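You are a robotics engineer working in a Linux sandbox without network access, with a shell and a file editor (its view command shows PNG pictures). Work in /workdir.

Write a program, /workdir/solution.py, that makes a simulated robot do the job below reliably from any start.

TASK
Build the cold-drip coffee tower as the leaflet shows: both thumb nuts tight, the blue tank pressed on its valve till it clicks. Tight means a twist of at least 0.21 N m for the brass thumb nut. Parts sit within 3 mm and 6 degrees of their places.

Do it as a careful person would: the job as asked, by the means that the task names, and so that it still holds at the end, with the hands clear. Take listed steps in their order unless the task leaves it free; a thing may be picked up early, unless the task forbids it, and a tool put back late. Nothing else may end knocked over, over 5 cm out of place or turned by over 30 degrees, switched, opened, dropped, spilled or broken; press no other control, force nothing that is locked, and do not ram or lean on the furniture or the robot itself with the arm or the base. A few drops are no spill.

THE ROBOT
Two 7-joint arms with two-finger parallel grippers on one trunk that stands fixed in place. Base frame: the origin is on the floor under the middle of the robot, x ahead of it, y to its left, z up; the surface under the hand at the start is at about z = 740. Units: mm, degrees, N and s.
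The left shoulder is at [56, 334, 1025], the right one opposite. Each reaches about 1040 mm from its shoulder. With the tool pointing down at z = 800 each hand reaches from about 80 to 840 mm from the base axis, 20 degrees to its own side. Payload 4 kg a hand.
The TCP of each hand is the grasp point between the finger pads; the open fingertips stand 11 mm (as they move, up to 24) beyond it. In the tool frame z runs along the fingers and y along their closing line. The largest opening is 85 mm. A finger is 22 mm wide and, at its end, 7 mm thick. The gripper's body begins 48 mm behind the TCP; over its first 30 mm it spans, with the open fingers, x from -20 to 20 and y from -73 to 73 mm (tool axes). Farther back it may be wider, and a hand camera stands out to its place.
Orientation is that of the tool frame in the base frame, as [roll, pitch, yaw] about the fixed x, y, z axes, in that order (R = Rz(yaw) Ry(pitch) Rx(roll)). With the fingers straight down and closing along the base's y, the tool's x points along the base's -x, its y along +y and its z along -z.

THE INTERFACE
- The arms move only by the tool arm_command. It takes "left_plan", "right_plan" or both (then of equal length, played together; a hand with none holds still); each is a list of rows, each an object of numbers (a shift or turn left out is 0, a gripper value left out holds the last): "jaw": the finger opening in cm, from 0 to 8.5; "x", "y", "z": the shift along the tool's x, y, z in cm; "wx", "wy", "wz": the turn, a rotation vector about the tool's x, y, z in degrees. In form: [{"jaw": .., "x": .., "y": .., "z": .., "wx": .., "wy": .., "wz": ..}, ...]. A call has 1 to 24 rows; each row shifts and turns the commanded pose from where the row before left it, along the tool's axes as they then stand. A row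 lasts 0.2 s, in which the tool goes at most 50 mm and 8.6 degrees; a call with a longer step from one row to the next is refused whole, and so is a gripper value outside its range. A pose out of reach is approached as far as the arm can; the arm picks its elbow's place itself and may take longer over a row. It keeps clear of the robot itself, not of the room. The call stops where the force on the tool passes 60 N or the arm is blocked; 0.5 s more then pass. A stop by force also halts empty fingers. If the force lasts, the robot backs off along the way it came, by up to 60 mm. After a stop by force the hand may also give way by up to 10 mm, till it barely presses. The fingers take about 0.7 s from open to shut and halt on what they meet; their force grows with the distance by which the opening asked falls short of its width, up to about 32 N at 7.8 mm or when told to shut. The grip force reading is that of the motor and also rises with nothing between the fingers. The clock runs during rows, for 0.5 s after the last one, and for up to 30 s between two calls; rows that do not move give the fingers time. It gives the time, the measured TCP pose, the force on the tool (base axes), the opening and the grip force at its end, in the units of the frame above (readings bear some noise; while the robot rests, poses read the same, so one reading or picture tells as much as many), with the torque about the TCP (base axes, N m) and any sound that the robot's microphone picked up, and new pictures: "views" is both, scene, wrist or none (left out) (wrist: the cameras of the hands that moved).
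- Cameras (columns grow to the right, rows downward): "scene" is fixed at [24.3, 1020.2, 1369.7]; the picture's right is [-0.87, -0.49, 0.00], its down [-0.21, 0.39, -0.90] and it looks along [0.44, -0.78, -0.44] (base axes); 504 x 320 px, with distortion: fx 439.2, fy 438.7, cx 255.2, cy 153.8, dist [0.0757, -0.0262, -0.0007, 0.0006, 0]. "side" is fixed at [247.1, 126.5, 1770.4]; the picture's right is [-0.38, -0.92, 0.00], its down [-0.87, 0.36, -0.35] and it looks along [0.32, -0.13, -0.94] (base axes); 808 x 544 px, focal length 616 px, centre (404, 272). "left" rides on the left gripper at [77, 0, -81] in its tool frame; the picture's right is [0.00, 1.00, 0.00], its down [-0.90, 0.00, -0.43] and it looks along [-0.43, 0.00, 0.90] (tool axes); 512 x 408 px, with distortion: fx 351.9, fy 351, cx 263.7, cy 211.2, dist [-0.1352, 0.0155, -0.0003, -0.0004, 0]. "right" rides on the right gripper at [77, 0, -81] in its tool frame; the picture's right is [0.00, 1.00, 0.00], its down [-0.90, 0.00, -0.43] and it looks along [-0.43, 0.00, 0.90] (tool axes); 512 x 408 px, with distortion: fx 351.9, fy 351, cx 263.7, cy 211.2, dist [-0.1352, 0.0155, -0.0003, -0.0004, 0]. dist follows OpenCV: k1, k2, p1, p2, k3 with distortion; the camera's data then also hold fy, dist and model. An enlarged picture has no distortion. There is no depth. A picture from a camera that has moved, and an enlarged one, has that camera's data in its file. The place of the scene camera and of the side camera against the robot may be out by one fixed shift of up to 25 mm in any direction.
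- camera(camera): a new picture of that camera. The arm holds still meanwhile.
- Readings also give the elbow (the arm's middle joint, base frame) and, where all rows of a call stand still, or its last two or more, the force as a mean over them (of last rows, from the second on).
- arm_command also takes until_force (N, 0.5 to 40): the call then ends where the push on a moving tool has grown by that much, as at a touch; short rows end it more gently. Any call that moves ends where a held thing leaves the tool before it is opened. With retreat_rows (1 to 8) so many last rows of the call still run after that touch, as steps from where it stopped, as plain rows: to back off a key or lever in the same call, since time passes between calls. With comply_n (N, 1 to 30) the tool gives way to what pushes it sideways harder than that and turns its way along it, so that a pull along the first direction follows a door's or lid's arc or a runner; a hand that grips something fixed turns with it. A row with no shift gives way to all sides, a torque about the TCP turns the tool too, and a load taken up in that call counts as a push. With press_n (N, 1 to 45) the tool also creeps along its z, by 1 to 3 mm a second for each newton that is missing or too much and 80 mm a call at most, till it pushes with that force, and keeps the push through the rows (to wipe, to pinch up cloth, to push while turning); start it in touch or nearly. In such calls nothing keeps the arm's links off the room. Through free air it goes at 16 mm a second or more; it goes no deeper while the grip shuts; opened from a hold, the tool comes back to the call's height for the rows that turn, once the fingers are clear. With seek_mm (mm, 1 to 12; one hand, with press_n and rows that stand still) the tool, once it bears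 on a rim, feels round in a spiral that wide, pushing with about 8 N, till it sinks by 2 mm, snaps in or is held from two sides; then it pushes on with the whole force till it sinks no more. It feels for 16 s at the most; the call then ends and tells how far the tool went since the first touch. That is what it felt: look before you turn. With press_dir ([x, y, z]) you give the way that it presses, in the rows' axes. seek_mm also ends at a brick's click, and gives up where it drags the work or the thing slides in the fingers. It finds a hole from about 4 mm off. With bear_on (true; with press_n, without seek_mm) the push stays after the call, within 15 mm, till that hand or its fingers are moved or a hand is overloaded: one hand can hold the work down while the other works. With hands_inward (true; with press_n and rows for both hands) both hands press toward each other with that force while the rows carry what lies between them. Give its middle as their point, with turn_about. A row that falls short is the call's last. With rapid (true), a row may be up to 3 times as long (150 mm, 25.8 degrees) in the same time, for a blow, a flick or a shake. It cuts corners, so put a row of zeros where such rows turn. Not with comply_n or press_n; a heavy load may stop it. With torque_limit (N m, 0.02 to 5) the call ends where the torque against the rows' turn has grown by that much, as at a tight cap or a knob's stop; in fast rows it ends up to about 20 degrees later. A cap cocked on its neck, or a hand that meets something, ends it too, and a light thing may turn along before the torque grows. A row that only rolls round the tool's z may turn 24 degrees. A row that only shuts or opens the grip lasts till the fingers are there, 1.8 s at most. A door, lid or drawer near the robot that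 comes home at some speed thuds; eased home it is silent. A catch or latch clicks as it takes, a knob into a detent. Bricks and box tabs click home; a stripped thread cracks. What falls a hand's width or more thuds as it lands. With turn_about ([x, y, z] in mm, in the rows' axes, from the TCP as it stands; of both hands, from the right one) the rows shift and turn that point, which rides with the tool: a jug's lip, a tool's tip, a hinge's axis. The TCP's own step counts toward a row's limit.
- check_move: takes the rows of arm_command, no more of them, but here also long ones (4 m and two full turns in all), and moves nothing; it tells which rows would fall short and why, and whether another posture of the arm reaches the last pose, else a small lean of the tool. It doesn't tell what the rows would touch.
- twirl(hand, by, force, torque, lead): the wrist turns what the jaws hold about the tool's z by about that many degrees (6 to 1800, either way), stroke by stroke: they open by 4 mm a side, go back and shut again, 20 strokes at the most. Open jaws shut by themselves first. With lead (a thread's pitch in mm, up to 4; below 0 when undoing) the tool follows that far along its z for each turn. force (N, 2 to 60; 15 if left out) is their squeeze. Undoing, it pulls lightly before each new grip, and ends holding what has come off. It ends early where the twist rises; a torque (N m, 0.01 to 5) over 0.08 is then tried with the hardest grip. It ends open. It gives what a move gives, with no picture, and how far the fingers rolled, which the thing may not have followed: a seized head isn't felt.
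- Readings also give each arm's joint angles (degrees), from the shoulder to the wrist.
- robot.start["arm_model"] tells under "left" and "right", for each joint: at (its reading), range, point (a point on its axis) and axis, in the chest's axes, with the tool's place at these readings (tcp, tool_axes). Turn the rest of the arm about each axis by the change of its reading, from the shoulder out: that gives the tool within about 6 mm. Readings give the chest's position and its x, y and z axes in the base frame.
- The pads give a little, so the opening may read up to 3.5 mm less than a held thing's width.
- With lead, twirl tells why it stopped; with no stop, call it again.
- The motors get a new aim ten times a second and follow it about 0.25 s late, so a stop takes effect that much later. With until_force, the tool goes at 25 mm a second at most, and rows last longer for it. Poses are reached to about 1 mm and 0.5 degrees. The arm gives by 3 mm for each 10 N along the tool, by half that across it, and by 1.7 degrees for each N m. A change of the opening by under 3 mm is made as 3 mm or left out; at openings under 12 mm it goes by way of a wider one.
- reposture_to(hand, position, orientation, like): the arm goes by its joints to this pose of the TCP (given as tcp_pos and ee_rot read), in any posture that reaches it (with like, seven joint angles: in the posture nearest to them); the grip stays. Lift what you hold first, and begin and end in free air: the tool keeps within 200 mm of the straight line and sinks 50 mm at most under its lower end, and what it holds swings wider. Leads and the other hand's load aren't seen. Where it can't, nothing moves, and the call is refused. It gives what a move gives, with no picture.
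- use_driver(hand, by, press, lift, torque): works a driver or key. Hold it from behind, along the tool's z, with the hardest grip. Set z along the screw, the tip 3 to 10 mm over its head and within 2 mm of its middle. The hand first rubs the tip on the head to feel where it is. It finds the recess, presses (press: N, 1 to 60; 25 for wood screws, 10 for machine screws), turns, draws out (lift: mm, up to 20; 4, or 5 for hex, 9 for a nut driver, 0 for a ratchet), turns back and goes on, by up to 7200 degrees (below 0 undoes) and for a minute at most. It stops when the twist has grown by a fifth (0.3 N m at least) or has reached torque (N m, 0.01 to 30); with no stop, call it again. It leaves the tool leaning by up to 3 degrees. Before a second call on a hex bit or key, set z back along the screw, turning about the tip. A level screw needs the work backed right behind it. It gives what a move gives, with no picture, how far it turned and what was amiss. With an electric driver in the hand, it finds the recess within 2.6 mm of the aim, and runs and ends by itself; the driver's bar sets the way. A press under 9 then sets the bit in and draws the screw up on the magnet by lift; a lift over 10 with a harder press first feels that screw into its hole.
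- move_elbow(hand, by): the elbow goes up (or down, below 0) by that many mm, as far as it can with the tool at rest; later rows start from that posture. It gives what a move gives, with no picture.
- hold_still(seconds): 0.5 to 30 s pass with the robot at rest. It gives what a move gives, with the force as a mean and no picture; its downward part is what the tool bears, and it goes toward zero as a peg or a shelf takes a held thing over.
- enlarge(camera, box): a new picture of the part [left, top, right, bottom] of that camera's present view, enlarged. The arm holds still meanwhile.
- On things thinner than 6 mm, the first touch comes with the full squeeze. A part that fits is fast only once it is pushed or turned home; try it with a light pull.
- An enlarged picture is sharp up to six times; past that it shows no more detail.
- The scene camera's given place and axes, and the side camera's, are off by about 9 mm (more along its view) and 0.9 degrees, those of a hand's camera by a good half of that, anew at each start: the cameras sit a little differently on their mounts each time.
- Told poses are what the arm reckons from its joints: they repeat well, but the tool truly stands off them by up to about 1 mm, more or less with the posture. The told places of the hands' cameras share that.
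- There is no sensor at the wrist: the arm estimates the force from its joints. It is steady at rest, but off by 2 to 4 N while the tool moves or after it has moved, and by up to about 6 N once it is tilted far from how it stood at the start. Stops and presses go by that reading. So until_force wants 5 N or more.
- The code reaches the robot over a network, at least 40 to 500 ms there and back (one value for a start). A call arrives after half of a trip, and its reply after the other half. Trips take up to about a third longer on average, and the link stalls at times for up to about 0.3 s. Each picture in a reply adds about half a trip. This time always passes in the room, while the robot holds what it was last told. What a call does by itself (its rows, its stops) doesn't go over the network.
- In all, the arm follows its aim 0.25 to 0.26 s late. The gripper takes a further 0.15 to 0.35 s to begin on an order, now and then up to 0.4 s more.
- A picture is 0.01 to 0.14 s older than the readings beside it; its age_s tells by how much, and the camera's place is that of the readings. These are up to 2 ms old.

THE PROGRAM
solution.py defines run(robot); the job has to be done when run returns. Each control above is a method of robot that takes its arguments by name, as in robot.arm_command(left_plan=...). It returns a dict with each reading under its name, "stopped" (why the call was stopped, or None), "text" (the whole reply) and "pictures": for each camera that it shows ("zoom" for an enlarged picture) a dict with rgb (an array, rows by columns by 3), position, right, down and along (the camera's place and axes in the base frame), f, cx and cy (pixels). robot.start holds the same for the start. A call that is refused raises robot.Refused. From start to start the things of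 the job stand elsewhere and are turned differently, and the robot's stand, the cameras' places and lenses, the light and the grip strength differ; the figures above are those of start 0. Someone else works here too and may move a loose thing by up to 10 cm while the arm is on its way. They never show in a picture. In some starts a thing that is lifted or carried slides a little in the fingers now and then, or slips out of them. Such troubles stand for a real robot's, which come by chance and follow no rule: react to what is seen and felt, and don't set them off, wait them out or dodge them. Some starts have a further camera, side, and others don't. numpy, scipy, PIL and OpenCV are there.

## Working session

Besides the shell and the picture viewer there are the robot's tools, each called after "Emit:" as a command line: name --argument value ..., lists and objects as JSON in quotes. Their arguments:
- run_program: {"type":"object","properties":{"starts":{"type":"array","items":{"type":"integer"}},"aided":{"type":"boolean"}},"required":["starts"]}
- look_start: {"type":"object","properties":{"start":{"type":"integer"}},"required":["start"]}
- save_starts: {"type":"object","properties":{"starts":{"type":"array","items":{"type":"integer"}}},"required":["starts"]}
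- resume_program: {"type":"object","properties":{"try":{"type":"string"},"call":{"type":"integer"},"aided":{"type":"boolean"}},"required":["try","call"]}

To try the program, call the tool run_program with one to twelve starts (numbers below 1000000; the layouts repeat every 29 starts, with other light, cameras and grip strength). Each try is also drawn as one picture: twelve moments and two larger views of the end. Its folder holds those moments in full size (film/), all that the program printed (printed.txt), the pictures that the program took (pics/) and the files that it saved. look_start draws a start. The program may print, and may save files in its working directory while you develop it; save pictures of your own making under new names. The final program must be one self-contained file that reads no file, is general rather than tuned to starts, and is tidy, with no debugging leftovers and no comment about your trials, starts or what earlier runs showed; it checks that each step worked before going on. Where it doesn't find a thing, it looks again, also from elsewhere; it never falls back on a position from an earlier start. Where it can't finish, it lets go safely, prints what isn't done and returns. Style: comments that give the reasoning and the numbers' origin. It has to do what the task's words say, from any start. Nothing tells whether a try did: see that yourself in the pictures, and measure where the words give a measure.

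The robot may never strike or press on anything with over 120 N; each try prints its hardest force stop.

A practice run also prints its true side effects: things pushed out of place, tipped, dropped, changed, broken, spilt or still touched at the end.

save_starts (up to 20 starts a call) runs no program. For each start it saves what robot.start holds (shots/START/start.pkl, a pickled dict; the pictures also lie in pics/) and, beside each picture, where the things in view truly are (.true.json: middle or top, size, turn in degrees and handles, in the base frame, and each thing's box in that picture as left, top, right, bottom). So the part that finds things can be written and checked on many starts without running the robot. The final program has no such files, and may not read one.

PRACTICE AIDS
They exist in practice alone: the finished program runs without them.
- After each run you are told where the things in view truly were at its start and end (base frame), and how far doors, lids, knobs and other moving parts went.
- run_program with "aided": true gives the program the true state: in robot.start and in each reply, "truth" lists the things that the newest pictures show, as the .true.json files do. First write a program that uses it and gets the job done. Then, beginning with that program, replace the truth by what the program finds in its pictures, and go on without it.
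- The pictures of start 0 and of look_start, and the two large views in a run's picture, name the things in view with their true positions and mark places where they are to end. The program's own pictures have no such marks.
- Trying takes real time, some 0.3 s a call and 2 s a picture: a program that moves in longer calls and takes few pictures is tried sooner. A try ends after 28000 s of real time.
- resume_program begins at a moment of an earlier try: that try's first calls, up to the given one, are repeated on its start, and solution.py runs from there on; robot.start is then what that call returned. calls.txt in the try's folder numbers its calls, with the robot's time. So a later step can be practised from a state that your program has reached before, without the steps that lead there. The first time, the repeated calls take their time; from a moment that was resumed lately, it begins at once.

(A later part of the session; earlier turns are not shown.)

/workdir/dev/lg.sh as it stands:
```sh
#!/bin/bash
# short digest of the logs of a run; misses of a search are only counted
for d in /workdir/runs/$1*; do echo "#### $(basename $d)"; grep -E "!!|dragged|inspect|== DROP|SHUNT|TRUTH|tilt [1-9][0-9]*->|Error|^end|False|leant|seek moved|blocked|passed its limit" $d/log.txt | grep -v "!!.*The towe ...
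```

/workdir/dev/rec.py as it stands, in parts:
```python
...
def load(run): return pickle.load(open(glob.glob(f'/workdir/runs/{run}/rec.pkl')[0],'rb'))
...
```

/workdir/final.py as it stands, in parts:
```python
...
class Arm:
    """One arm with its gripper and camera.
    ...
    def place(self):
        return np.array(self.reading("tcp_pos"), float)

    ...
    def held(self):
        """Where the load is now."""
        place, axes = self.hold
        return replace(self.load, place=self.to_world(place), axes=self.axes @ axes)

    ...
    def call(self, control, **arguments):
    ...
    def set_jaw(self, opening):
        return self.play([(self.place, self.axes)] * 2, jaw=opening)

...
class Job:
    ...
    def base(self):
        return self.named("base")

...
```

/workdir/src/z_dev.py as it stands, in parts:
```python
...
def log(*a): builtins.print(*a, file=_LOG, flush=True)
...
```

```bash
cd /workdir; cat dev/x_drop.py; for d in runs/03[3-9]_* runs/04*; do awk -v d=$(basename $d) '/plan /{p=$0} /DROP/{dr=1} /arm_command.*held thing left/{ if(!dr && p !~ /XX/){ s=$0; sub(/.*\] F/,"",s); split(p,a," +"); print d, substr(p,8,42), s}; dr=0}' $d/log.txt; done | grep -v "tank at.*[4-5][0-9]\.[0-9] *$" | sed 's/ \[[^]]*\] \[[^]]*\] \[/ [/' | cut -c1-140
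```

```text
# lets parts fall on their way, to try the recovery
_rng = np.random.default_rng(); _dropped = Counter(); _state['fuse'] = None
DROPS = dict(carafe=1, funnel=1, cup=1, filter=1, spreader=1, nut=2, valve=1, tank=1, lid=1, **{'dark board': 1, 'pale board': 1})
DROPS = {k: v for k, v in DROPS.items() if _rng.random() < 0.6}
_note_hold = Arm.note_hold
def note_hold(self, thing):
    _note_hold(self, thing)
    if inspect.currentframe().f_back.f_back.f_code.co_name == 'grip':
        _state['fuse'] = None
        if _dropped[thing.name] < DROPS.get(thing.name, 0) and not thing.astray: _state['fuse'] = int(_rng.integers(2, 13))
Arm.note_hold = note_hold
_play = Arm.play
def play(self, frames, jaw=None, **o):
    if _state['fuse'] is None or not self.load: return _play(self, frames, jaw, **o)
    if o or jaw is not None: _state['fuse'] = None; return _play(self, frames, jaw, **o)
    k = _state['fuse']
    if k >= len(frames) - 2: _state['fuse'] = max(0, k - len(frames)); return _play(self, frames, jaw, **o)
    rows = []
    for (p, a), (q, b) in zip(frames[:k + 4], frames[1:k + 4]):
        rows.append(dict(zip(("x", "y", "z", "wx", "wy", "wz"), map(float, [*((q - p) @ a / 10), *Rotation.from_matrix(a.T @ b).as_rotvec(degrees=True)]))))
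    rows[k]['jaw'] = (self.opening + 5) / 10
    _state['fuse'] = None; _dropped[self.load.name] += 1
    self.call('arm_command', **{f'{self.name}_plan': rows[:24]}); h = self.held(); self.robot.hold_still(seconds=1); self.set_jaw(max(0, self.load.width - 12))
    log(f"== DROP {h.name} #{_state['n']} row {k} at {(h.place - TABLE * UP).round()}")
    return 'the held thing left the tool'
Arm.play = play
ABORT = True
033_start67 lid at [ 654. -395.] right pitch 0 az 8->3  [629.0, -247.4, 957.6] 0.0 
033_start69 tank at [ 835. -298.] right pitch 20 az 8-  [702.9, -190.8, 884.9] 0.0 
033_start70 tank at [ 660. -163.] right pitch 0 az 22-  [565.1, -33.7, 1041.4] 38.3 
034_start72 filter at [927. 144.] left pitch 44 az -37  [917.5, 149.7, 830.9] 0.0 
035_start72 carafe at [ 770. -125.] right pitch 12 az   [737.2, -109.4, 952.4] 0.8 
035_start72 dark board at [545. 190.] left pitch 12 az  [555.2, 173.1, 843.0] 41.2 
035_start72 nut at [ 444. -286.] right pitch 0 az 30->  [484.0, -39.6, 847.8] 0.0 
035_start72 nut at [466. -40.] left pitch -36.0 az 267  [473.3, -40.8, 852.4] 0.0 
035_start72 valve at [ 731. -422.] right pitch 0 az 0-  [732.4, -422.3, 854.8] 0.0 
035_start87 cup at [500. 366.] left pitch 0 az -15->-1  [591.9, 171.9, 952.1] 17.2 
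035_start89 carafe at [625. 141.] left pitch 5 az -30-  [625.0, 141.4, 849.6] 0.4 
035_start89 pale board at [ 560. -242.] right pitch 0   [559.8, -243.4, 810.1] 10.9 
035_start89 lid at [733. -65.] right pitch 5 az 38->39  [707.0, -74.3, 988.3] 0.0 
036_start91 funnel at [796. 383.] left pitch 5 az 0->-  [795.3, 383.3, 836.5] 0.0 
036_start91 cup at [704.  90.] left pitch 0 az -22->-3  [666.0, 60.6, 878.6] 0.0 
037_start95 filter at [716. 258.] left pitch 0 az -15-  [692.6, 190.5, 898.0] 0.0 
037_start97 pale board at [ 537. -421.] right pitch 0   [536.8, -421.4, 841.6] 38.6 
037_start98 cup at [536. 276.] left pitch 0 az -22->-5  [534.8, 275.7, 867.3] 11.2 
038_start98 carafe at [506. 176.] right pitch 5 az 52-  [507.9, 116.4, 953.4] 0.0 
038_start98 cup at [536. 277.] left pitch 0 az -22->-5  [528.4, 89.8, 968.7] 34.6 
039_start104 dark board at [468. 265.] left pitch 0 az   [527.7, 157.8, 915.0] 47.5 
039_start119 dark board at [673. 448.] left pitch 0 az   [678.2, 470.3, 842.3] 45.3 
039_start119 lid at [ 687. -231.] right pitch 20 az 22-  [682.9, -233.1, 835.2] 0.0 
039_start120 valve at [ 593. -344.] right pitch 0 az 15  [583.3, -263.5, 921.2] 0.0 
039_start120 valve at [ 588. -289.] right pitch -12.0 a  [595.1, -290.6, 853.4] 0.0 
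039_start121 nut at [ 680. -460.] right pitch 0 az 0->3  [678.6, -257.0, 875.4] 0.0 
040_start125 nut at [ 469. -229.] right pitch 0 az 15->  [468.9, -229.6, 820.7] 0.0 
040_start126 filter at [720. 384.] left pitch 0 az 0->-  [500.9, 77.7, 815.0] 0.0 
040_start128 carafe at [530. 192.] left pitch 5 az -30-  [540.4, 116.0, 905.4] 23.8 
040_start132 pale board at [546. -92.] left pitch 0 az   [546.8, -93.2, 839.0] 23.7 
040_start132 valve at [ 521. -335.] right pitch 0 az 15  [471.8, -150.1, 999.8] 0.0 
040_start134 valve at [ 640. -421.] right pitch 5 az 15  [652.0, -348.3, 874.3] 0.0 
040_start134 lid at [ 560. -171.] left pitch 12 az -52-  [559.7, -168.6, 861.5] 0.0 
041_start135 spreader at [496. 260.] left pitch 0 az -3  [531.9, 159.5, 886.3] 16.5 
041_start148 nut at [484. -33.] left pitch 0 az -52->-4  [483.8, -33.4, 829.8] 0.0 
041_start150 carafe at [839. 141.] left pitch 28 az -22  [639.3, -236.2, 880.9] 24.4 
041_start150 nut at [ 680. -460.] right pitch 0 az 0->1  [680.4, -460.9, 833.0] 0.0 
042_start154 dark board at [554. 423.] left pitch 0 az   [558.4, 402.8, 836.5] 44.4 
042_start154 nut at [ 468. -231.] right pitch 0 az 15->  [530.2, -173.0, 980.9] 0.0 
042_start154 valve at [ 388. -337.] right pitch 0 az 30  [498.0, -221.5, 952.0] 0.0 
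042_start154 tank at [ 538. -422.] right pitch 0 az 8->  [537.1, -422.5, 879.2] 36.8 
042_start162 carafe at [703. 202.] left pitch 5 az -22-  [702.2, 200.3, 861.4] 24.8 
```

```bash
cd /workdir; cat > dev/x_drop2.py <<'E'
# lets one or two parts fall near the tower, to try the recovery
_rng = np.random.default_rng(); _state['fuse'] = None
_names = ['carafe', 'funnel', 'dark board', 'cup', 'filter', 'spreader', 'pale board', 'nut', 'valve', 'tank', 'lid']
DROPS = set(_rng.choice(_names, 2, replace=False)); log('drops', DROPS)
_insert = Job.insert
def insert(self, move, holder, along):
    if move.arm.load.name in DROPS: _state['fuse'] = (self.base.place[:2], _rng.uniform(45, 170)); DROPS.discard(move.arm.load.name)
    try: return _insert(self, move, holder, along)
    finally: _state['fuse'] = None
Job.insert = insert
_play = Arm.play
def play(self, frames, jaw=None, **o):
    if _state['fuse'] is None or not self.load or o or jaw is not None: return _play(self, frames, jaw, **o)
    c, r = _state['fuse']
    ks = [i for i, (p, a) in enumerate(frames[:-1]) if np.linalg.norm((p + a @ self.hold[0])[:2] - c) < r]
    if not ks: return _play(self, frames, jaw, **o)
    k = max(0, ks[0] - 2); first = max(0, k - 18)
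    if first: _play(self, frames[:first + 1])
    rows = []
    for (p, a), (q, b) in zip(frames[first:k + 4], frames[first + 1:k + 4]):
        rows.append(dict(zip(("x", "y", "z", "wx", "wy", "wz"), map(float, [*((q - p) @ a / 10), *Rotation.from_matrix(a.T @ b).as_rotvec(degrees=True)]))))
    rows[k - first]['jaw'] = (self.opening + 5) / 10
    _state['fuse'] = None
    self.call('arm_command', **{f'{self.name}_plan': rows[:24]}); h = self.held(); self.robot.hold_still(seconds=1); self.set_jaw(max(0, self.load.width - 12))
    log(f"== DROP {h.name} #{_state['n']} row {k} at {(h.place - self.base.place).round()} from base")
    return 'the held thing left the tool'
Arm.play = play
ABORT = True
E
./mk.sh ../dev/x_drop2.py; cat mk.sh
```

```text
#!/bin/bash
cd /workdir/src
cat [a-y]_*.py > ../final.py
if [ "$1" = final ]; then cp ../final.py ../solution.py; else cat ../final.py z_dev.py $1 > ../solution.py; fi
python3 -m py_compile ../solution.py
```

Emit:
run_program --starts '[174,175,178,181,182,184,185,186,189,190]' --aided true

```text
start 174: the program ran to its end; ended at 312 s after 174 calls; force stops 0; side effects: none; picture: runs/043_start174/film.png
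truly, at the start (base frame, mm): tower base middle [585.0, -19.0, 849.0], turned -89.0 degrees; clear carafe middle [386.0, 224.0, 770.0], turned 93.0 degrees; black funnel middle [513.0, 252.0, 748.0], turned -127.0 degrees; dark shelf board middle [451.0, 26.0, 746.0], turned -74.0 degrees; amber grounds cup middle [502.0, 366.0, 767.0], turned -151.0 degrees; mesh filter middle [719.0, -11.0, 761.0], turned 171.0 degrees; white drip spreader middle [644.0, 321.0, 747.0], turned 113.0 degrees; pale shelf board middle [487.0, -417.0, 746.0], turned -23.0 degrees; steel drip valve middle [562.0, -254.0, 761.0], turned 50.0 degrees; wooden tank lid middle [760.0, -216.0, 752.0], turned 39.0 degrees; brass thumb nut middle [351.0, -22.0, 747.0], turned -124.0 degrees; brass thumb nut middle [417.0, -168.0, 747.0], turned 177.0 degrees; blue water tank middle [670.0, 173.0, 773.0], turned -41.0 degrees
truly, at the end (base frame, mm): tower base middle [585.0, -19.0, 849.0], turned -89.0 degrees; clear carafe middle [585.0, -19.0, 792.0], turned 87.0 degrees; black funnel middle [586.0, -19.0, 822.0], turned -142.0 degrees; dark shelf board middle [474.0, -6.0, 746.0], turned -88.0 degrees; amber grounds cup middle [502.0, 366.0, 767.0], turned -151.0 degrees; mesh filter middle [719.0, -11.0, 761.0], turned 171.0 degrees; white drip spreader middle [644.0, 321.0, 747.0], turned 113.0 degrees; pale shelf board middle [487.0, -417.0, 746.0], turned -23.0 degrees; steel drip valve middle [562.0, -254.0, 761.0], turned 50.0 degrees; wooden tank lid middle [760.0, -216.0, 752.0], turned 39.0 degrees; brass thumb nut middle [351.0, -22.0, 747.0], turned -124.0 degrees; brass thumb nut middle [417.0, -168.0, 747.0], turned 177.0 degrees; blue water tank middle [670.0, 173.0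, 773.0], turned -41.0 degrees
Starting afresh: 'Arm' object has no attribute 'base'.

start 175: the program ran to its end; ended at 297 s after 129 calls; force stops 0; side effects: none; picture: runs/043_start175/film.png
truly, at the start (base frame, mm): tower base middle [685.0, -262.0, 849.0], turned 96.0 degrees; clear carafe middle [801.0, 9.0, 770.0], turned 87.0 degrees; black funnel middle [465.0, 48.0, 748.0], turned 38.0 degrees; dark shelf board middle [734.0, 131.0, 746.0], turned -161.0 degrees; amber grounds cup middle [556.0, 310.0, 767.0], turned 171.0 degrees; mesh filter middle [705.0, 296.0, 761.0], turned -161.0 degrees; white drip spreader middle [571.0, 142.0, 747.0], turned 41.0 degrees; pale shelf board middle [613.0, -501.0, 746.0], turned -3.0 degrees; steel drip valve middle [567.0, -394.0, 761.0], turned -153.0 degrees; wooden tank lid middle [716.0, -66.0, 752.0], turned -101.0 degrees; brass thumb nut middle [598.0, -62.0, 747.0], turned -24.0 degrees; brass thumb nut middle [520.0, -97.0, 747.0], turned -78.0 degrees; blue water tank middle [519.0, -300.0, 773.0], turned -140.0 degrees
truly, at the end (base frame, mm): tower base middle [685.0, -262.0, 849.0], turned 96.0 degrees; clear carafe middle [569.0, -194.0, 770.0], turned 69.0 degrees; black funnel middle [465.0, 48.0, 748.0], turned 38.0 degrees; dark shelf board middle [734.0, 131.0, 746.0], turned -161.0 degrees; amber grounds cup middle [556.0, 310.0, 767.0], turned 171.0 degrees; mesh filter middle [705.0, 296.0, 761.0], turned -161.0 degrees; white drip spreader middle [571.0, 142.0, 747.0], turned 41.0 degrees; pale shelf board middle [613.0, -501.0, 746.0], turned -3.0 degrees; steel drip valve middle [567.0, -394.0, 761.0], turned -153.0 degrees; wooden tank lid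 middle [716.0, -66.0, 752.0], turned -101.0 degrees; brass thumb nut middle [598.0, -62.0, 747.0], turned -24.0 degrees; brass thumb nut middle [520.0, -97.0, 747.0], turned -78.0 degrees; blue water tank middle [519.0, -300.0, 773.0], turned -140.0 degrees
Starting afresh: 'Arm' object has no attribute 'base'.

start 178: the program ran to its end; ended at 542 s after 318 calls; force stops 0; side effects: none; picture: runs/043_start178/film.png
truly, at the start (base frame, mm): tower base middle [520.0, -47.0, 849.0], turned -71.0 degrees; clear carafe middle [586.0, 114.0, 770.0], turned 2.0 degrees; black funnel middle [796.0, 382.0, 748.0], turned 123.0 degrees; dark shelf board middle [547.0, 285.0, 746.0], turned 66.0 degrees; amber grounds cup middle [703.0, 89.0, 767.0], turned -38.0 degrees; mesh filter middle [676.0, -52.0, 761.0], turned -156.0 degrees; white drip spreader middle [719.0, 200.0, 747.0], turned 30.0 degrees; pale shelf board middle [702.0, -317.0, 746.0], turned -94.0 degrees; steel drip valve middle [594.0, -344.0, 761.0], turned 45.0 degrees; wooden tank lid middle [460.0, -237.0, 752.0], turned -52.0 degrees; brass thumb nut middle [470.0, -346.0, 747.0], turned -7.0 degrees; brass thumb nut middle [421.0, -366.0, 747.0], turned -7.0 degrees; blue water tank middle [657.0, -169.0, 773.0], turned 172.0 degrees
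truly, at the end (base frame, mm): tower base middle [520.0, -47.0, 849.0], turned -71.0 degrees; clear carafe middle [521.0, -47.0, 792.0], turned 30.0 degrees; black funnel middle [521.0, -47.0, 822.0], turned 90.0 degrees; dark shelf board middle [520.0, -48.0, 858.0], turned -71.0 degrees; amber grounds cup middle [520.0, -47.0, 869.0], turned -57.0 degrees; mesh filter middle [521.0, -48.0, 866.0], turned -129.0 degrees; white drip spreader middle [520.0, -47.0, 896.0], turned -3.0 degrees; pale shelf board middle [520.0, -47.0, 942.0], turned -70.0 degrees; steel drip valve middle [594.0, -344.0, 761.0], turned 45.0 degrees; wooden tank lid middle [460.0, -237.0, 752.0], turned -52.0 degrees; brass thumb nut middle [510.0, -201.0, 747.0], turned 0.0 degrees; brass thumb nut middle [421.0, -366.0, 747.0], turned -7.0 degrees; blue water tank middle [657.0, -169.0, 773.0], turned 172.0 degrees
Starting afresh: 'Arm' object has no attribute 'base'.

start 181: the program ran to its end; ended at 478 s after 288 calls; force stops 0; side effects: none; picture: runs/043_start181/film.png
truly, at the start (base frame, mm): tower base middle [472.0, -130.0, 849.0], turned 3.0 degrees; clear carafe middle [571.0, -12.0, 770.0], turned -58.0 degrees; black funnel middle [468.0, 106.0, 748.0], turned -19.0 degrees; dark shelf board middle [712.0, -62.0, 746.0], turned 57.0 degrees; amber grounds cup middle [617.0, 88.0, 767.0], turned -118.0 degrees; mesh filter middle [469.0, 215.0, 761.0], turned -2.0 degrees; white drip spreader middle [498.0, 307.0, 747.0], turned -144.0 degrees; pale shelf board middle [501.0, -335.0, 746.0], turned 83.0 degrees; steel drip valve middle [713.0, -341.0, 761.0], turned -86.0 degrees; wooden tank lid middle [575.0, -520.0, 752.0], turned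 107.0 degrees; brass thumb nut middle [375.0, -246.0, 747.0], turned -1.0 degrees; brass thumb nut middle [387.0, -308.0, 747.0], turned -94.0 degrees; blue water tank middle [632.0, -242.0, 773.0], turned 71.0 degrees
truly, at the end (base frame, mm): tower base middle [472.0, -130.0, 849.0], turned 3.0 degrees; clear carafe middle [472.0, -130.0, 792.0], turned -63.0 degrees; black funnel middle [472.0, -130.0, 822.0], turned -31.0 degrees; dark shelf board middle [471.0, -130.0, 858.0], turned 3.0 degrees; amber grounds cup middle [470.0, -131.0, 869.0], turned -122.0 degrees; mesh filter middle [470.0, -131.0, 866.0], turned -37.0 degrees; white drip spreader middle [471.0, -131.0, 896.0], turned -170.0 degrees; pale shelf board middle [555.0, -194.0, 761.0], turned 6.0 degrees; steel drip valve middle [713.0, -341.0, 761.0], turned -86.0 degrees; wooden tank lid middle [575.0, -520.0, 752.0], turned 107.0 degrees; brass thumb nut middle [375.0, -246.0, 747.0], turned -1.0 degrees; brass thumb nut middle [387.0, -308.0, 747.0], turned -94.0 degrees; blue water tank middle [632.0, -242.0, 773.0], turned 70.0 degrees
Starting afresh: 'Arm' object has no attribute 'base'.

start 182: the program ran to its end; ended at 246 s after 125 calls; force stops 0; side effects: none; picture: runs/043_start182/film.png
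truly, at the start (base frame, mm): tower base middle [592.0, -21.0, 849.0], turned -93.0 degrees; clear carafe middle [498.0, 334.0, 770.0], turned 152.0 degrees; black funnel middle [515.0, 156.0, 748.0], turned 164.0 degrees; dark shelf board middle [622.0, 198.0, 746.0], turned -98.0 degrees; amber grounds cup middle [716.0, -152.0, 767.0], turned -63.0 degrees; mesh filter middle [716.0, 257.0, 761.0], turned -130.0 degrees; white drip spreader middle [670.0, 379.0, 747.0], turned 179.0 degrees; pale shelf board middle [557.0, -268.0, 746.0], turned -122.0 degrees; steel drip valve middle [442.0, -238.0, 761.0], turned 120.0 degrees; wooden tank lid middle [728.0, -291.0, 752.0], turned -67.0 degrees; brass thumb nut middle [477.0, -94.0, 747.0], turned -2.0 degrees; brass thumb nut middle [691.0, -19.0, 747.0], turned 59.0 degrees; blue water tank middle [732.0, 49.0, 773.0], turned 87.0 degrees
truly, at the end (base frame, mm): tower base middle [592.0, -21.0, 849.0], turned -93.0 degrees; clear carafe middle [593.0, -21.0, 792.0], turned 119.0 degrees; black funnel middle [506.0, 110.0, 748.0], turned 74.0 degrees; dark shelf board middle [622.0, 198.0, 746.0], turned -98.0 degrees; amber grounds cup middle [716.0, -152.0, 767.0], turned -63.0 degrees; mesh filter middle [716.0, 257.0, 761.0], turned -130.0 degrees; white drip spreader middle [670.0, 379.0, 747.0], turned 179.0 degrees; pale shelf board middle [557.0, -268.0, 746.0], turned -122.0 degrees; steel drip valve middle [442.0, -238.0, 761.0], turned 120.0 degrees; wooden tank lid middle [728.0, -291.0, 752.0], turned -67.0 degrees; brass thumb nut middle [477.0, -94.0, 747.0], turned -2.0 degrees; brass thumb nut middle [691.0, -19.0, 747.0], turned 59.0 degrees; blue water tank middle [732.0, 49.0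, 773.0], turned 87.0 degrees
Starting afresh: 'Arm' object has no attribute 'base'.

start 184: the program ran to its end; ended at 480 s after 272 calls; force stops 0; side effects: none; picture: runs/043_start184/film.png
truly, at the start (base frame, mm): tower base middle [593.0, -240.0, 849.0], turned 12.0 degrees; clear carafe middle [411.0, -209.0, 770.0], turned -174.0 degrees; black funnel middle [437.0, 176.0, 748.0], turned -118.0 degrees; dark shelf board middle [583.0, 89.0, 746.0], turned 84.0 degrees; amber grounds cup middle [402.0, -61.0, 767.0], turned -24.0 degrees; mesh filter middle [719.0, 381.0, 761.0], turned -115.0 degrees; white drip spreader middle [533.0, 321.0, 747.0], turned -146.0 degrees; pale shelf board middle [537.0, -421.0, 746.0], turned -138.0 degrees; steel drip valve middle [400.0, -310.0, 761.0], turned -103.0 degrees; wooden tank lid middle [675.0, 29.0, 752.0], turned -85.0 degrees; brass thumb nut middle [529.0, -109.0, 747.0], turned 164.0 degrees; brass thumb nut middle [707.0, -380.0, 747.0], turned -109.0 degrees; blue water tank middle [698.0, 122.0, 773.0], turned -142.0 degrees
truly, at the end (base frame, mm): tower base middle [593.0, -240.0, 849.0], turned 12.0 degrees; clear carafe middle [594.0, -240.0, 792.0], turned -165.0 degrees; black funnel middle [593.0, -241.0, 822.0], turned -120.0 degrees; dark shelf board middle [593.0, -240.0, 858.0], turned 12.0 degrees; amber grounds cup middle [594.0, -240.0, 869.0], turned -63.0 degrees; mesh filter middle [594.0, -240.0, 866.0], turned 167.0 degrees; white drip spreader middle [569.0, -138.0, 747.0], turned 160.0 degrees; pale shelf board middle [537.0, -421.0, 746.0], turned -138.0 degrees; steel drip valve middle [400.0, -310.0, 761.0], turned -103.0 degrees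; wooden tank lid middle [675.0, 29.0, 752.0], turned -85.0 degrees; brass thumb nut middle [529.0, -109.0, 747.0], turned 164.0 degrees; brass thumb nut middle [707.0, -380.0, 747.0], turned -109.0 degrees; blue water tank middle [698.0, 122.0, 773.0], turned -142.0 degrees
Starting afresh: 'Arm' object has no attribute 'base'.

start 185: the program ran to its end; ended at 296 s after 142 calls; force stops 0; side effects: none; picture: runs/043_start185/film.png
truly, at the start (base frame, mm): tower base middle [492.0, -81.0, 849.0], turned 84.0 degrees; clear carafe middle [504.0, 176.0, 770.0], turned -69.0 degrees; black funnel middle [500.0, 72.0, 748.0], turned 9.0 degrees; dark shelf board middle [669.0, 83.0, 746.0], turned 142.0 degrees; amber grounds cup middle [534.0, 277.0, 767.0], turned -123.0 degrees; mesh filter middle [709.0, -85.0, 761.0], turned -129.0 degrees; white drip spreader middle [666.0, 222.0, 747.0], turned -68.0 degrees; pale shelf board middle [692.0, -194.0, 746.0], turned 15.0 degrees; steel drip valve middle [521.0, -490.0, 761.0], turned 44.0 degrees; wooden tank lid middle [536.0, -249.0, 752.0], turned -157.0 degrees; brass thumb nut middle [554.0, -339.0, 747.0], turned 128.0 degrees; brass thumb nut middle [678.0, -378.0, 747.0], turned 52.0 degrees; blue water tank middle [834.0, -299.0, 773.0], turned -169.0 degrees
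truly, at the end (base frame, mm): tower base middle [492.0, -81.0, 849.0], turned 84.0 degrees; clear carafe middle [483.0, 43.0, 786.0], turned -76.0 degrees; black funnel middle [499.0, 74.0, 748.0], turned 5.0 degrees; dark shelf board middle [669.0, 83.0, 746.0], turned 142.0 degrees; amber grounds cup middle [534.0, 277.0, 767.0], turned -123.0 degrees; mesh filter middle [709.0, -85.0, 761.0], turned -129.0 degrees; white drip spreader middle [666.0, 222.0, 747.0], turned -68.0 degrees; pale shelf board middle [692.0, -194.0, 746.0], turned 15.0 degrees; steel drip valve middle [521.0, -490.0, 761.0], turned 44.0 degrees; wooden tank lid middle [536.0, -249.0, 752.0], turned -157.0 degrees; brass thumb nut middle [554.0, -339.0, 747.0], turned 128.0 degrees; brass thumb nut middle [678.0, -378.0, 747.0], turned 52.0 degrees; blue water tank middle [834.0, -299.0, 773.0], turned -169.0 degrees
Starting afresh: 'Arm' object has no attribute 'base'.

start 186: the program ran to its end; ended at 320 s after 169 calls; force stops 0; side effects: none; picture: runs/043_start186/film.png
truly, at the start (base frame, mm): tower base middle [564.0, -34.0, 849.0], turned -174.0 degrees; clear carafe middle [529.0, 193.0, 770.0], turned -166.0 degrees; black funnel middle [418.0, 157.0, 748.0], turned -89.0 degrees; dark shelf board middle [514.0, 287.0, 746.0], turned 2.0 degrees; amber grounds cup middle [615.0, 124.0, 767.0], turned -9.0 degrees; mesh filter middle [809.0, 300.0, 761.0], turned 44.0 degrees; white drip spreader middle [769.0, 390.0, 747.0], turned 4.0 degrees; pale shelf board middle [527.0, -279.0, 746.0], turned 100.0 degrees; steel drip valve middle [431.0, -168.0, 761.0], turned -55.0 degrees; wooden tank lid middle [415.0, -306.0, 752.0],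 turned -143.0 degrees; brass thumb nut middle [425.0, 79.0, 747.0], turned 24.0 degrees; brass thumb nut middle [393.0, -35.0, 747.0], turned 141.0 degrees; blue water tank middle [660.0, -164.0, 773.0], turned 26.0 degrees
truly, at the end (base frame, mm): tower base middle [564.0, -34.0, 849.0], turned -174.0 degrees; clear carafe middle [564.0, -34.0, 792.0], turned -167.0 degrees; black funnel middle [564.0, -33.0, 822.0], turned -105.0 degrees; dark shelf board middle [590.0, 86.0, 769.0], turned 8.0 degrees; amber grounds cup middle [614.0, 126.0, 767.0], turned -9.0 degrees; mesh filter middle [809.0, 300.0, 761.0], turned 44.0 degrees; white drip spreader middle [769.0, 390.0, 747.0], turned 4.0 degrees; pale shelf board middle [527.0, -279.0, 746.0], turned 100.0 degrees; steel drip valve middle [431.0, -168.0, 761.0], turned -55.0 degrees; wooden tank lid middle [415.0, -306.0, 752.0], turned -143.0 degrees; brass thumb nut middle [425.0, 79.0, 747.0], turned 24.0 degrees; brass thumb nut middle [393.0, -35.0, 747.0], turned 141.0 degrees; blue water tank middle [660.0, -164.0, 773.0], turned 26.0 degrees
Starting afresh: 'Arm' object has no attribute 'base'.

start 189: the program ran to its end; ended at 562 s after 348 calls; force stops 0; side effects: none; picture: runs/043_start189/film.png
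truly, at the start (base frame, mm): tower base middle [595.0, -107.0, 849.0], turned 85.0 degrees; clear carafe middle [739.0, -46.0, 770.0], turned -82.0 degrees; black funnel middle [443.0, 114.0, 748.0], turned 114.0 degrees; dark shelf board middle [594.0, 128.0, 746.0], turned -94.0 degrees; amber grounds cup middle [712.0, 64.0, 767.0], turned -84.0 degrees; mesh filter middle [521.0, 95.0, 761.0], turned 93.0 degrees; white drip spreader middle [742.0, 205.0, 747.0], turned 164.0 degrees; pale shelf board middle [455.0, -148.0, 746.0], turned 77.0 degrees; steel drip valve middle [750.0, -411.0, 761.0], turned -159.0 degrees; wooden tank lid middle [524.0, -319.0, 752.0], turned -135.0 degrees; brass thumb nut middle [708.0, -206.0, 747.0], turned -73.0 degrees; brass thumb nut middle [667.0, -435.0, 747.0], turned -98.0 degrees; blue water tank middle [538.0, -525.0, 773.0], turned 156.0 degrees
truly, at the end (base frame, mm): tower base middle [595.0, -107.0, 849.0], turned 85.0 degrees; clear carafe middle [595.0, -107.0, 792.0], turned -63.0 degrees; black funnel middle [595.0, -107.0, 822.0], turned 124.0 degrees; dark shelf board middle [596.0, -107.0, 858.0], turned -95.0 degrees; amber grounds cup middle [597.0, -107.0, 869.0], turned -119.0 degrees; mesh filter middle [597.0, -107.0, 866.0], turned 72.0 degrees; white drip spreader middle [597.0, -108.0, 896.0], turned 122.0 degrees; pale shelf board middle [596.0, -107.0, 942.0], turned 85.0 degrees; steel drip valve middle [750.0, -411.0, 761.0], turned -159.0 degrees; wooden tank lid middle [524.0, -319.0, 752.0], turned -135.0 degrees; brass thumb nut middle [516.0, -197.0, 747.0], turned -102.0 degrees; brass thumb nut middle [667.0, -435.0, 747.0], turned -98.0 degrees; blue water tank middle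 [469.0, -522.0, 773.0], turned 156.0 degrees
Starting afresh: 'Arm' object has no attribute 'base'.

start 190: the program ran to its end; ended at 287 s after 137 calls; force stops 0; side effects: none; picture: runs/043_start190/film.png
truly, at the start (base frame, mm): tower base middle [412.0, -13.0, 849.0], turned 103.0 degrees; clear carafe middle [426.0, 211.0, 770.0], turned 149.0 degrees; black funnel middle [569.0, 443.0, 748.0], turned -15.0 degrees; dark shelf board middle [527.0, 237.0, 746.0], turned -84.0 degrees; amber grounds cup middle [632.0, 239.0, 767.0], turned -108.0 degrees; mesh filter middle [757.0, 452.0, 761.0], turned -90.0 degrees; white drip spreader middle [822.0, 275.0, 747.0], turned 61.0 degrees; pale shelf board middle [546.0, -93.0, 746.0], turned 97.0 degrees; steel drip valve middle [521.0, -335.0, 761.0], turned 13.0 degrees; wooden tank lid middle [638.0, 74.0, 752.0], turned 103.0 degrees; brass thumb nut middle [674.0, -130.0, 747.0], turned 73.0 degrees; brass thumb nut middle [594.0, -301.0, 747.0], turned 150.0 degrees; blue water tank middle [543.0, 85.0, 773.0], turned -22.0 degrees
truly, at the end (base frame, mm): tower base middle [412.0, -13.0, 849.0], turned 103.0 degrees; clear carafe middle [412.0, -14.0, 792.0], turned 147.0 degrees; black funnel middle [468.0, 80.0, 759.0], turned -39.0 degrees; dark shelf board middle [527.0, 237.0, 746.0], turned -84.0 degrees; amber grounds cup middle [632.0, 239.0, 767.0], turned -108.0 degrees; mesh filter middle [757.0, 452.0, 761.0], turned -90.0 degrees; white drip spreader middle [822.0, 275.0, 747.0], turned 61.0 degrees; pale shelf board middle [546.0, -93.0, 746.0], turned 97.0 degrees; steel drip valve middle [521.0, -335.0, 761.0], turned 13.0 degrees; wooden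 tank lid middle [638.0, 74.0, 752.0], turned 103.0 degrees; brass thumb nut middle [674.0, -130.0, 747.0], turned 73.0 degrees; brass thumb nut middle [594.0, -301.0, 747.0], turned 150.0 degrees; blue water tank middle [543.0, 85.0, 773.0], turned -22.0 degrees
Starting afresh: 'Arm' object has no attribute 'base'.
```

```bash
cd /workdir; dev/lg.sh 043 150 24
```

```text
#### 043_start174
 !! #172 Starting afresh: 'Arm' object has no attribute 'base'.
AttributeError: 'Arm' object has no attribute 'base'
end 174 312.2 287MB {'dark board': [([474, -6, 746], 180)]}
#### 043_start175
 !! #127 Starting afresh: 'Arm' object has no attribute 'base'.
AttributeError: 'Arm' object has no attribute 'base'
end 129 297.1 290MB {}
#### 043_start178
 !! #316 Starting afresh: 'Arm' object has no attribute 'base'.
AttributeError: 'Arm' object has no attribute 'base'
end 318 542.1 287MB {'nut': [([510, -201, 747], 180), ([421, -366, 747], 0)]}
#### 043_start181
 !! #286 Starting afresh: 'Arm' object has no attribute 'base'.
AttributeError: 'Arm' object has no attribute 'base'
end 288 478.4 278MB {'pale board': [([555, -194, 761], 34)]}
#### 043_start182
 !! #123 Starting afresh: 'Arm' object has no attribute 'base'.
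AttributeError: 'Arm' object has no attribute 'base'
end 125 245.6 298MB {'funnel': [([506, 110, 748], 180)]}
#### 043_start184
 !! #270 Starting afresh: 'Arm' object has no attribute 'base'.
AttributeError: 'Arm' object has no attribute 'base'
end 272 479.9 278MB {}
#### 043_start185
 !! #93 SLIP
 !! #140 Starting afresh: 'Arm' object has no attribute 'base'.
AttributeError: 'Arm' object has no attribute 'base'
end 142 295.5 280MB {'carafe': [([483, 43, 786], 21)]}
#### 043_start186
 !! #167 Starting afresh: 'Arm' object has no attribute 'base'.
AttributeError: 'Arm' object has no attribute 'base'
end 169 319.6 293MB {'dark board': [([590, 86, 769], 90)]}
#### 043_start189
 mount right False on tank [0 0 0 0 0 0] rms [0.63 0.58 0.56] err [73 1.5 0 ] tilt 0
 !! #346 Starting afresh: 'Arm' object has no attribute 'base'.
AttributeError: 'Arm' object has no attribute 'base'
end 348 562.3 303MB {'nut': [([516, -197, 747], 180), ([667, -435, 747], 0)]}
#### 043_start190
 !! #135 Starting afresh: 'Arm' object has no attribute 'base'.
AttributeError: 'Arm' object has no attribute 'base'
end 137 286.6 287MB {'funnel': [([468, 80, 759], 30)]}
```

```bash
cd /workdir; sed -i 's/(h.place - self.base.place).round()/(h.place - [*c, TABLE]).round()/' dev/x_drop2.py; ./mk.sh ../dev/x_drop2.py
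```

```text
(no output)
```

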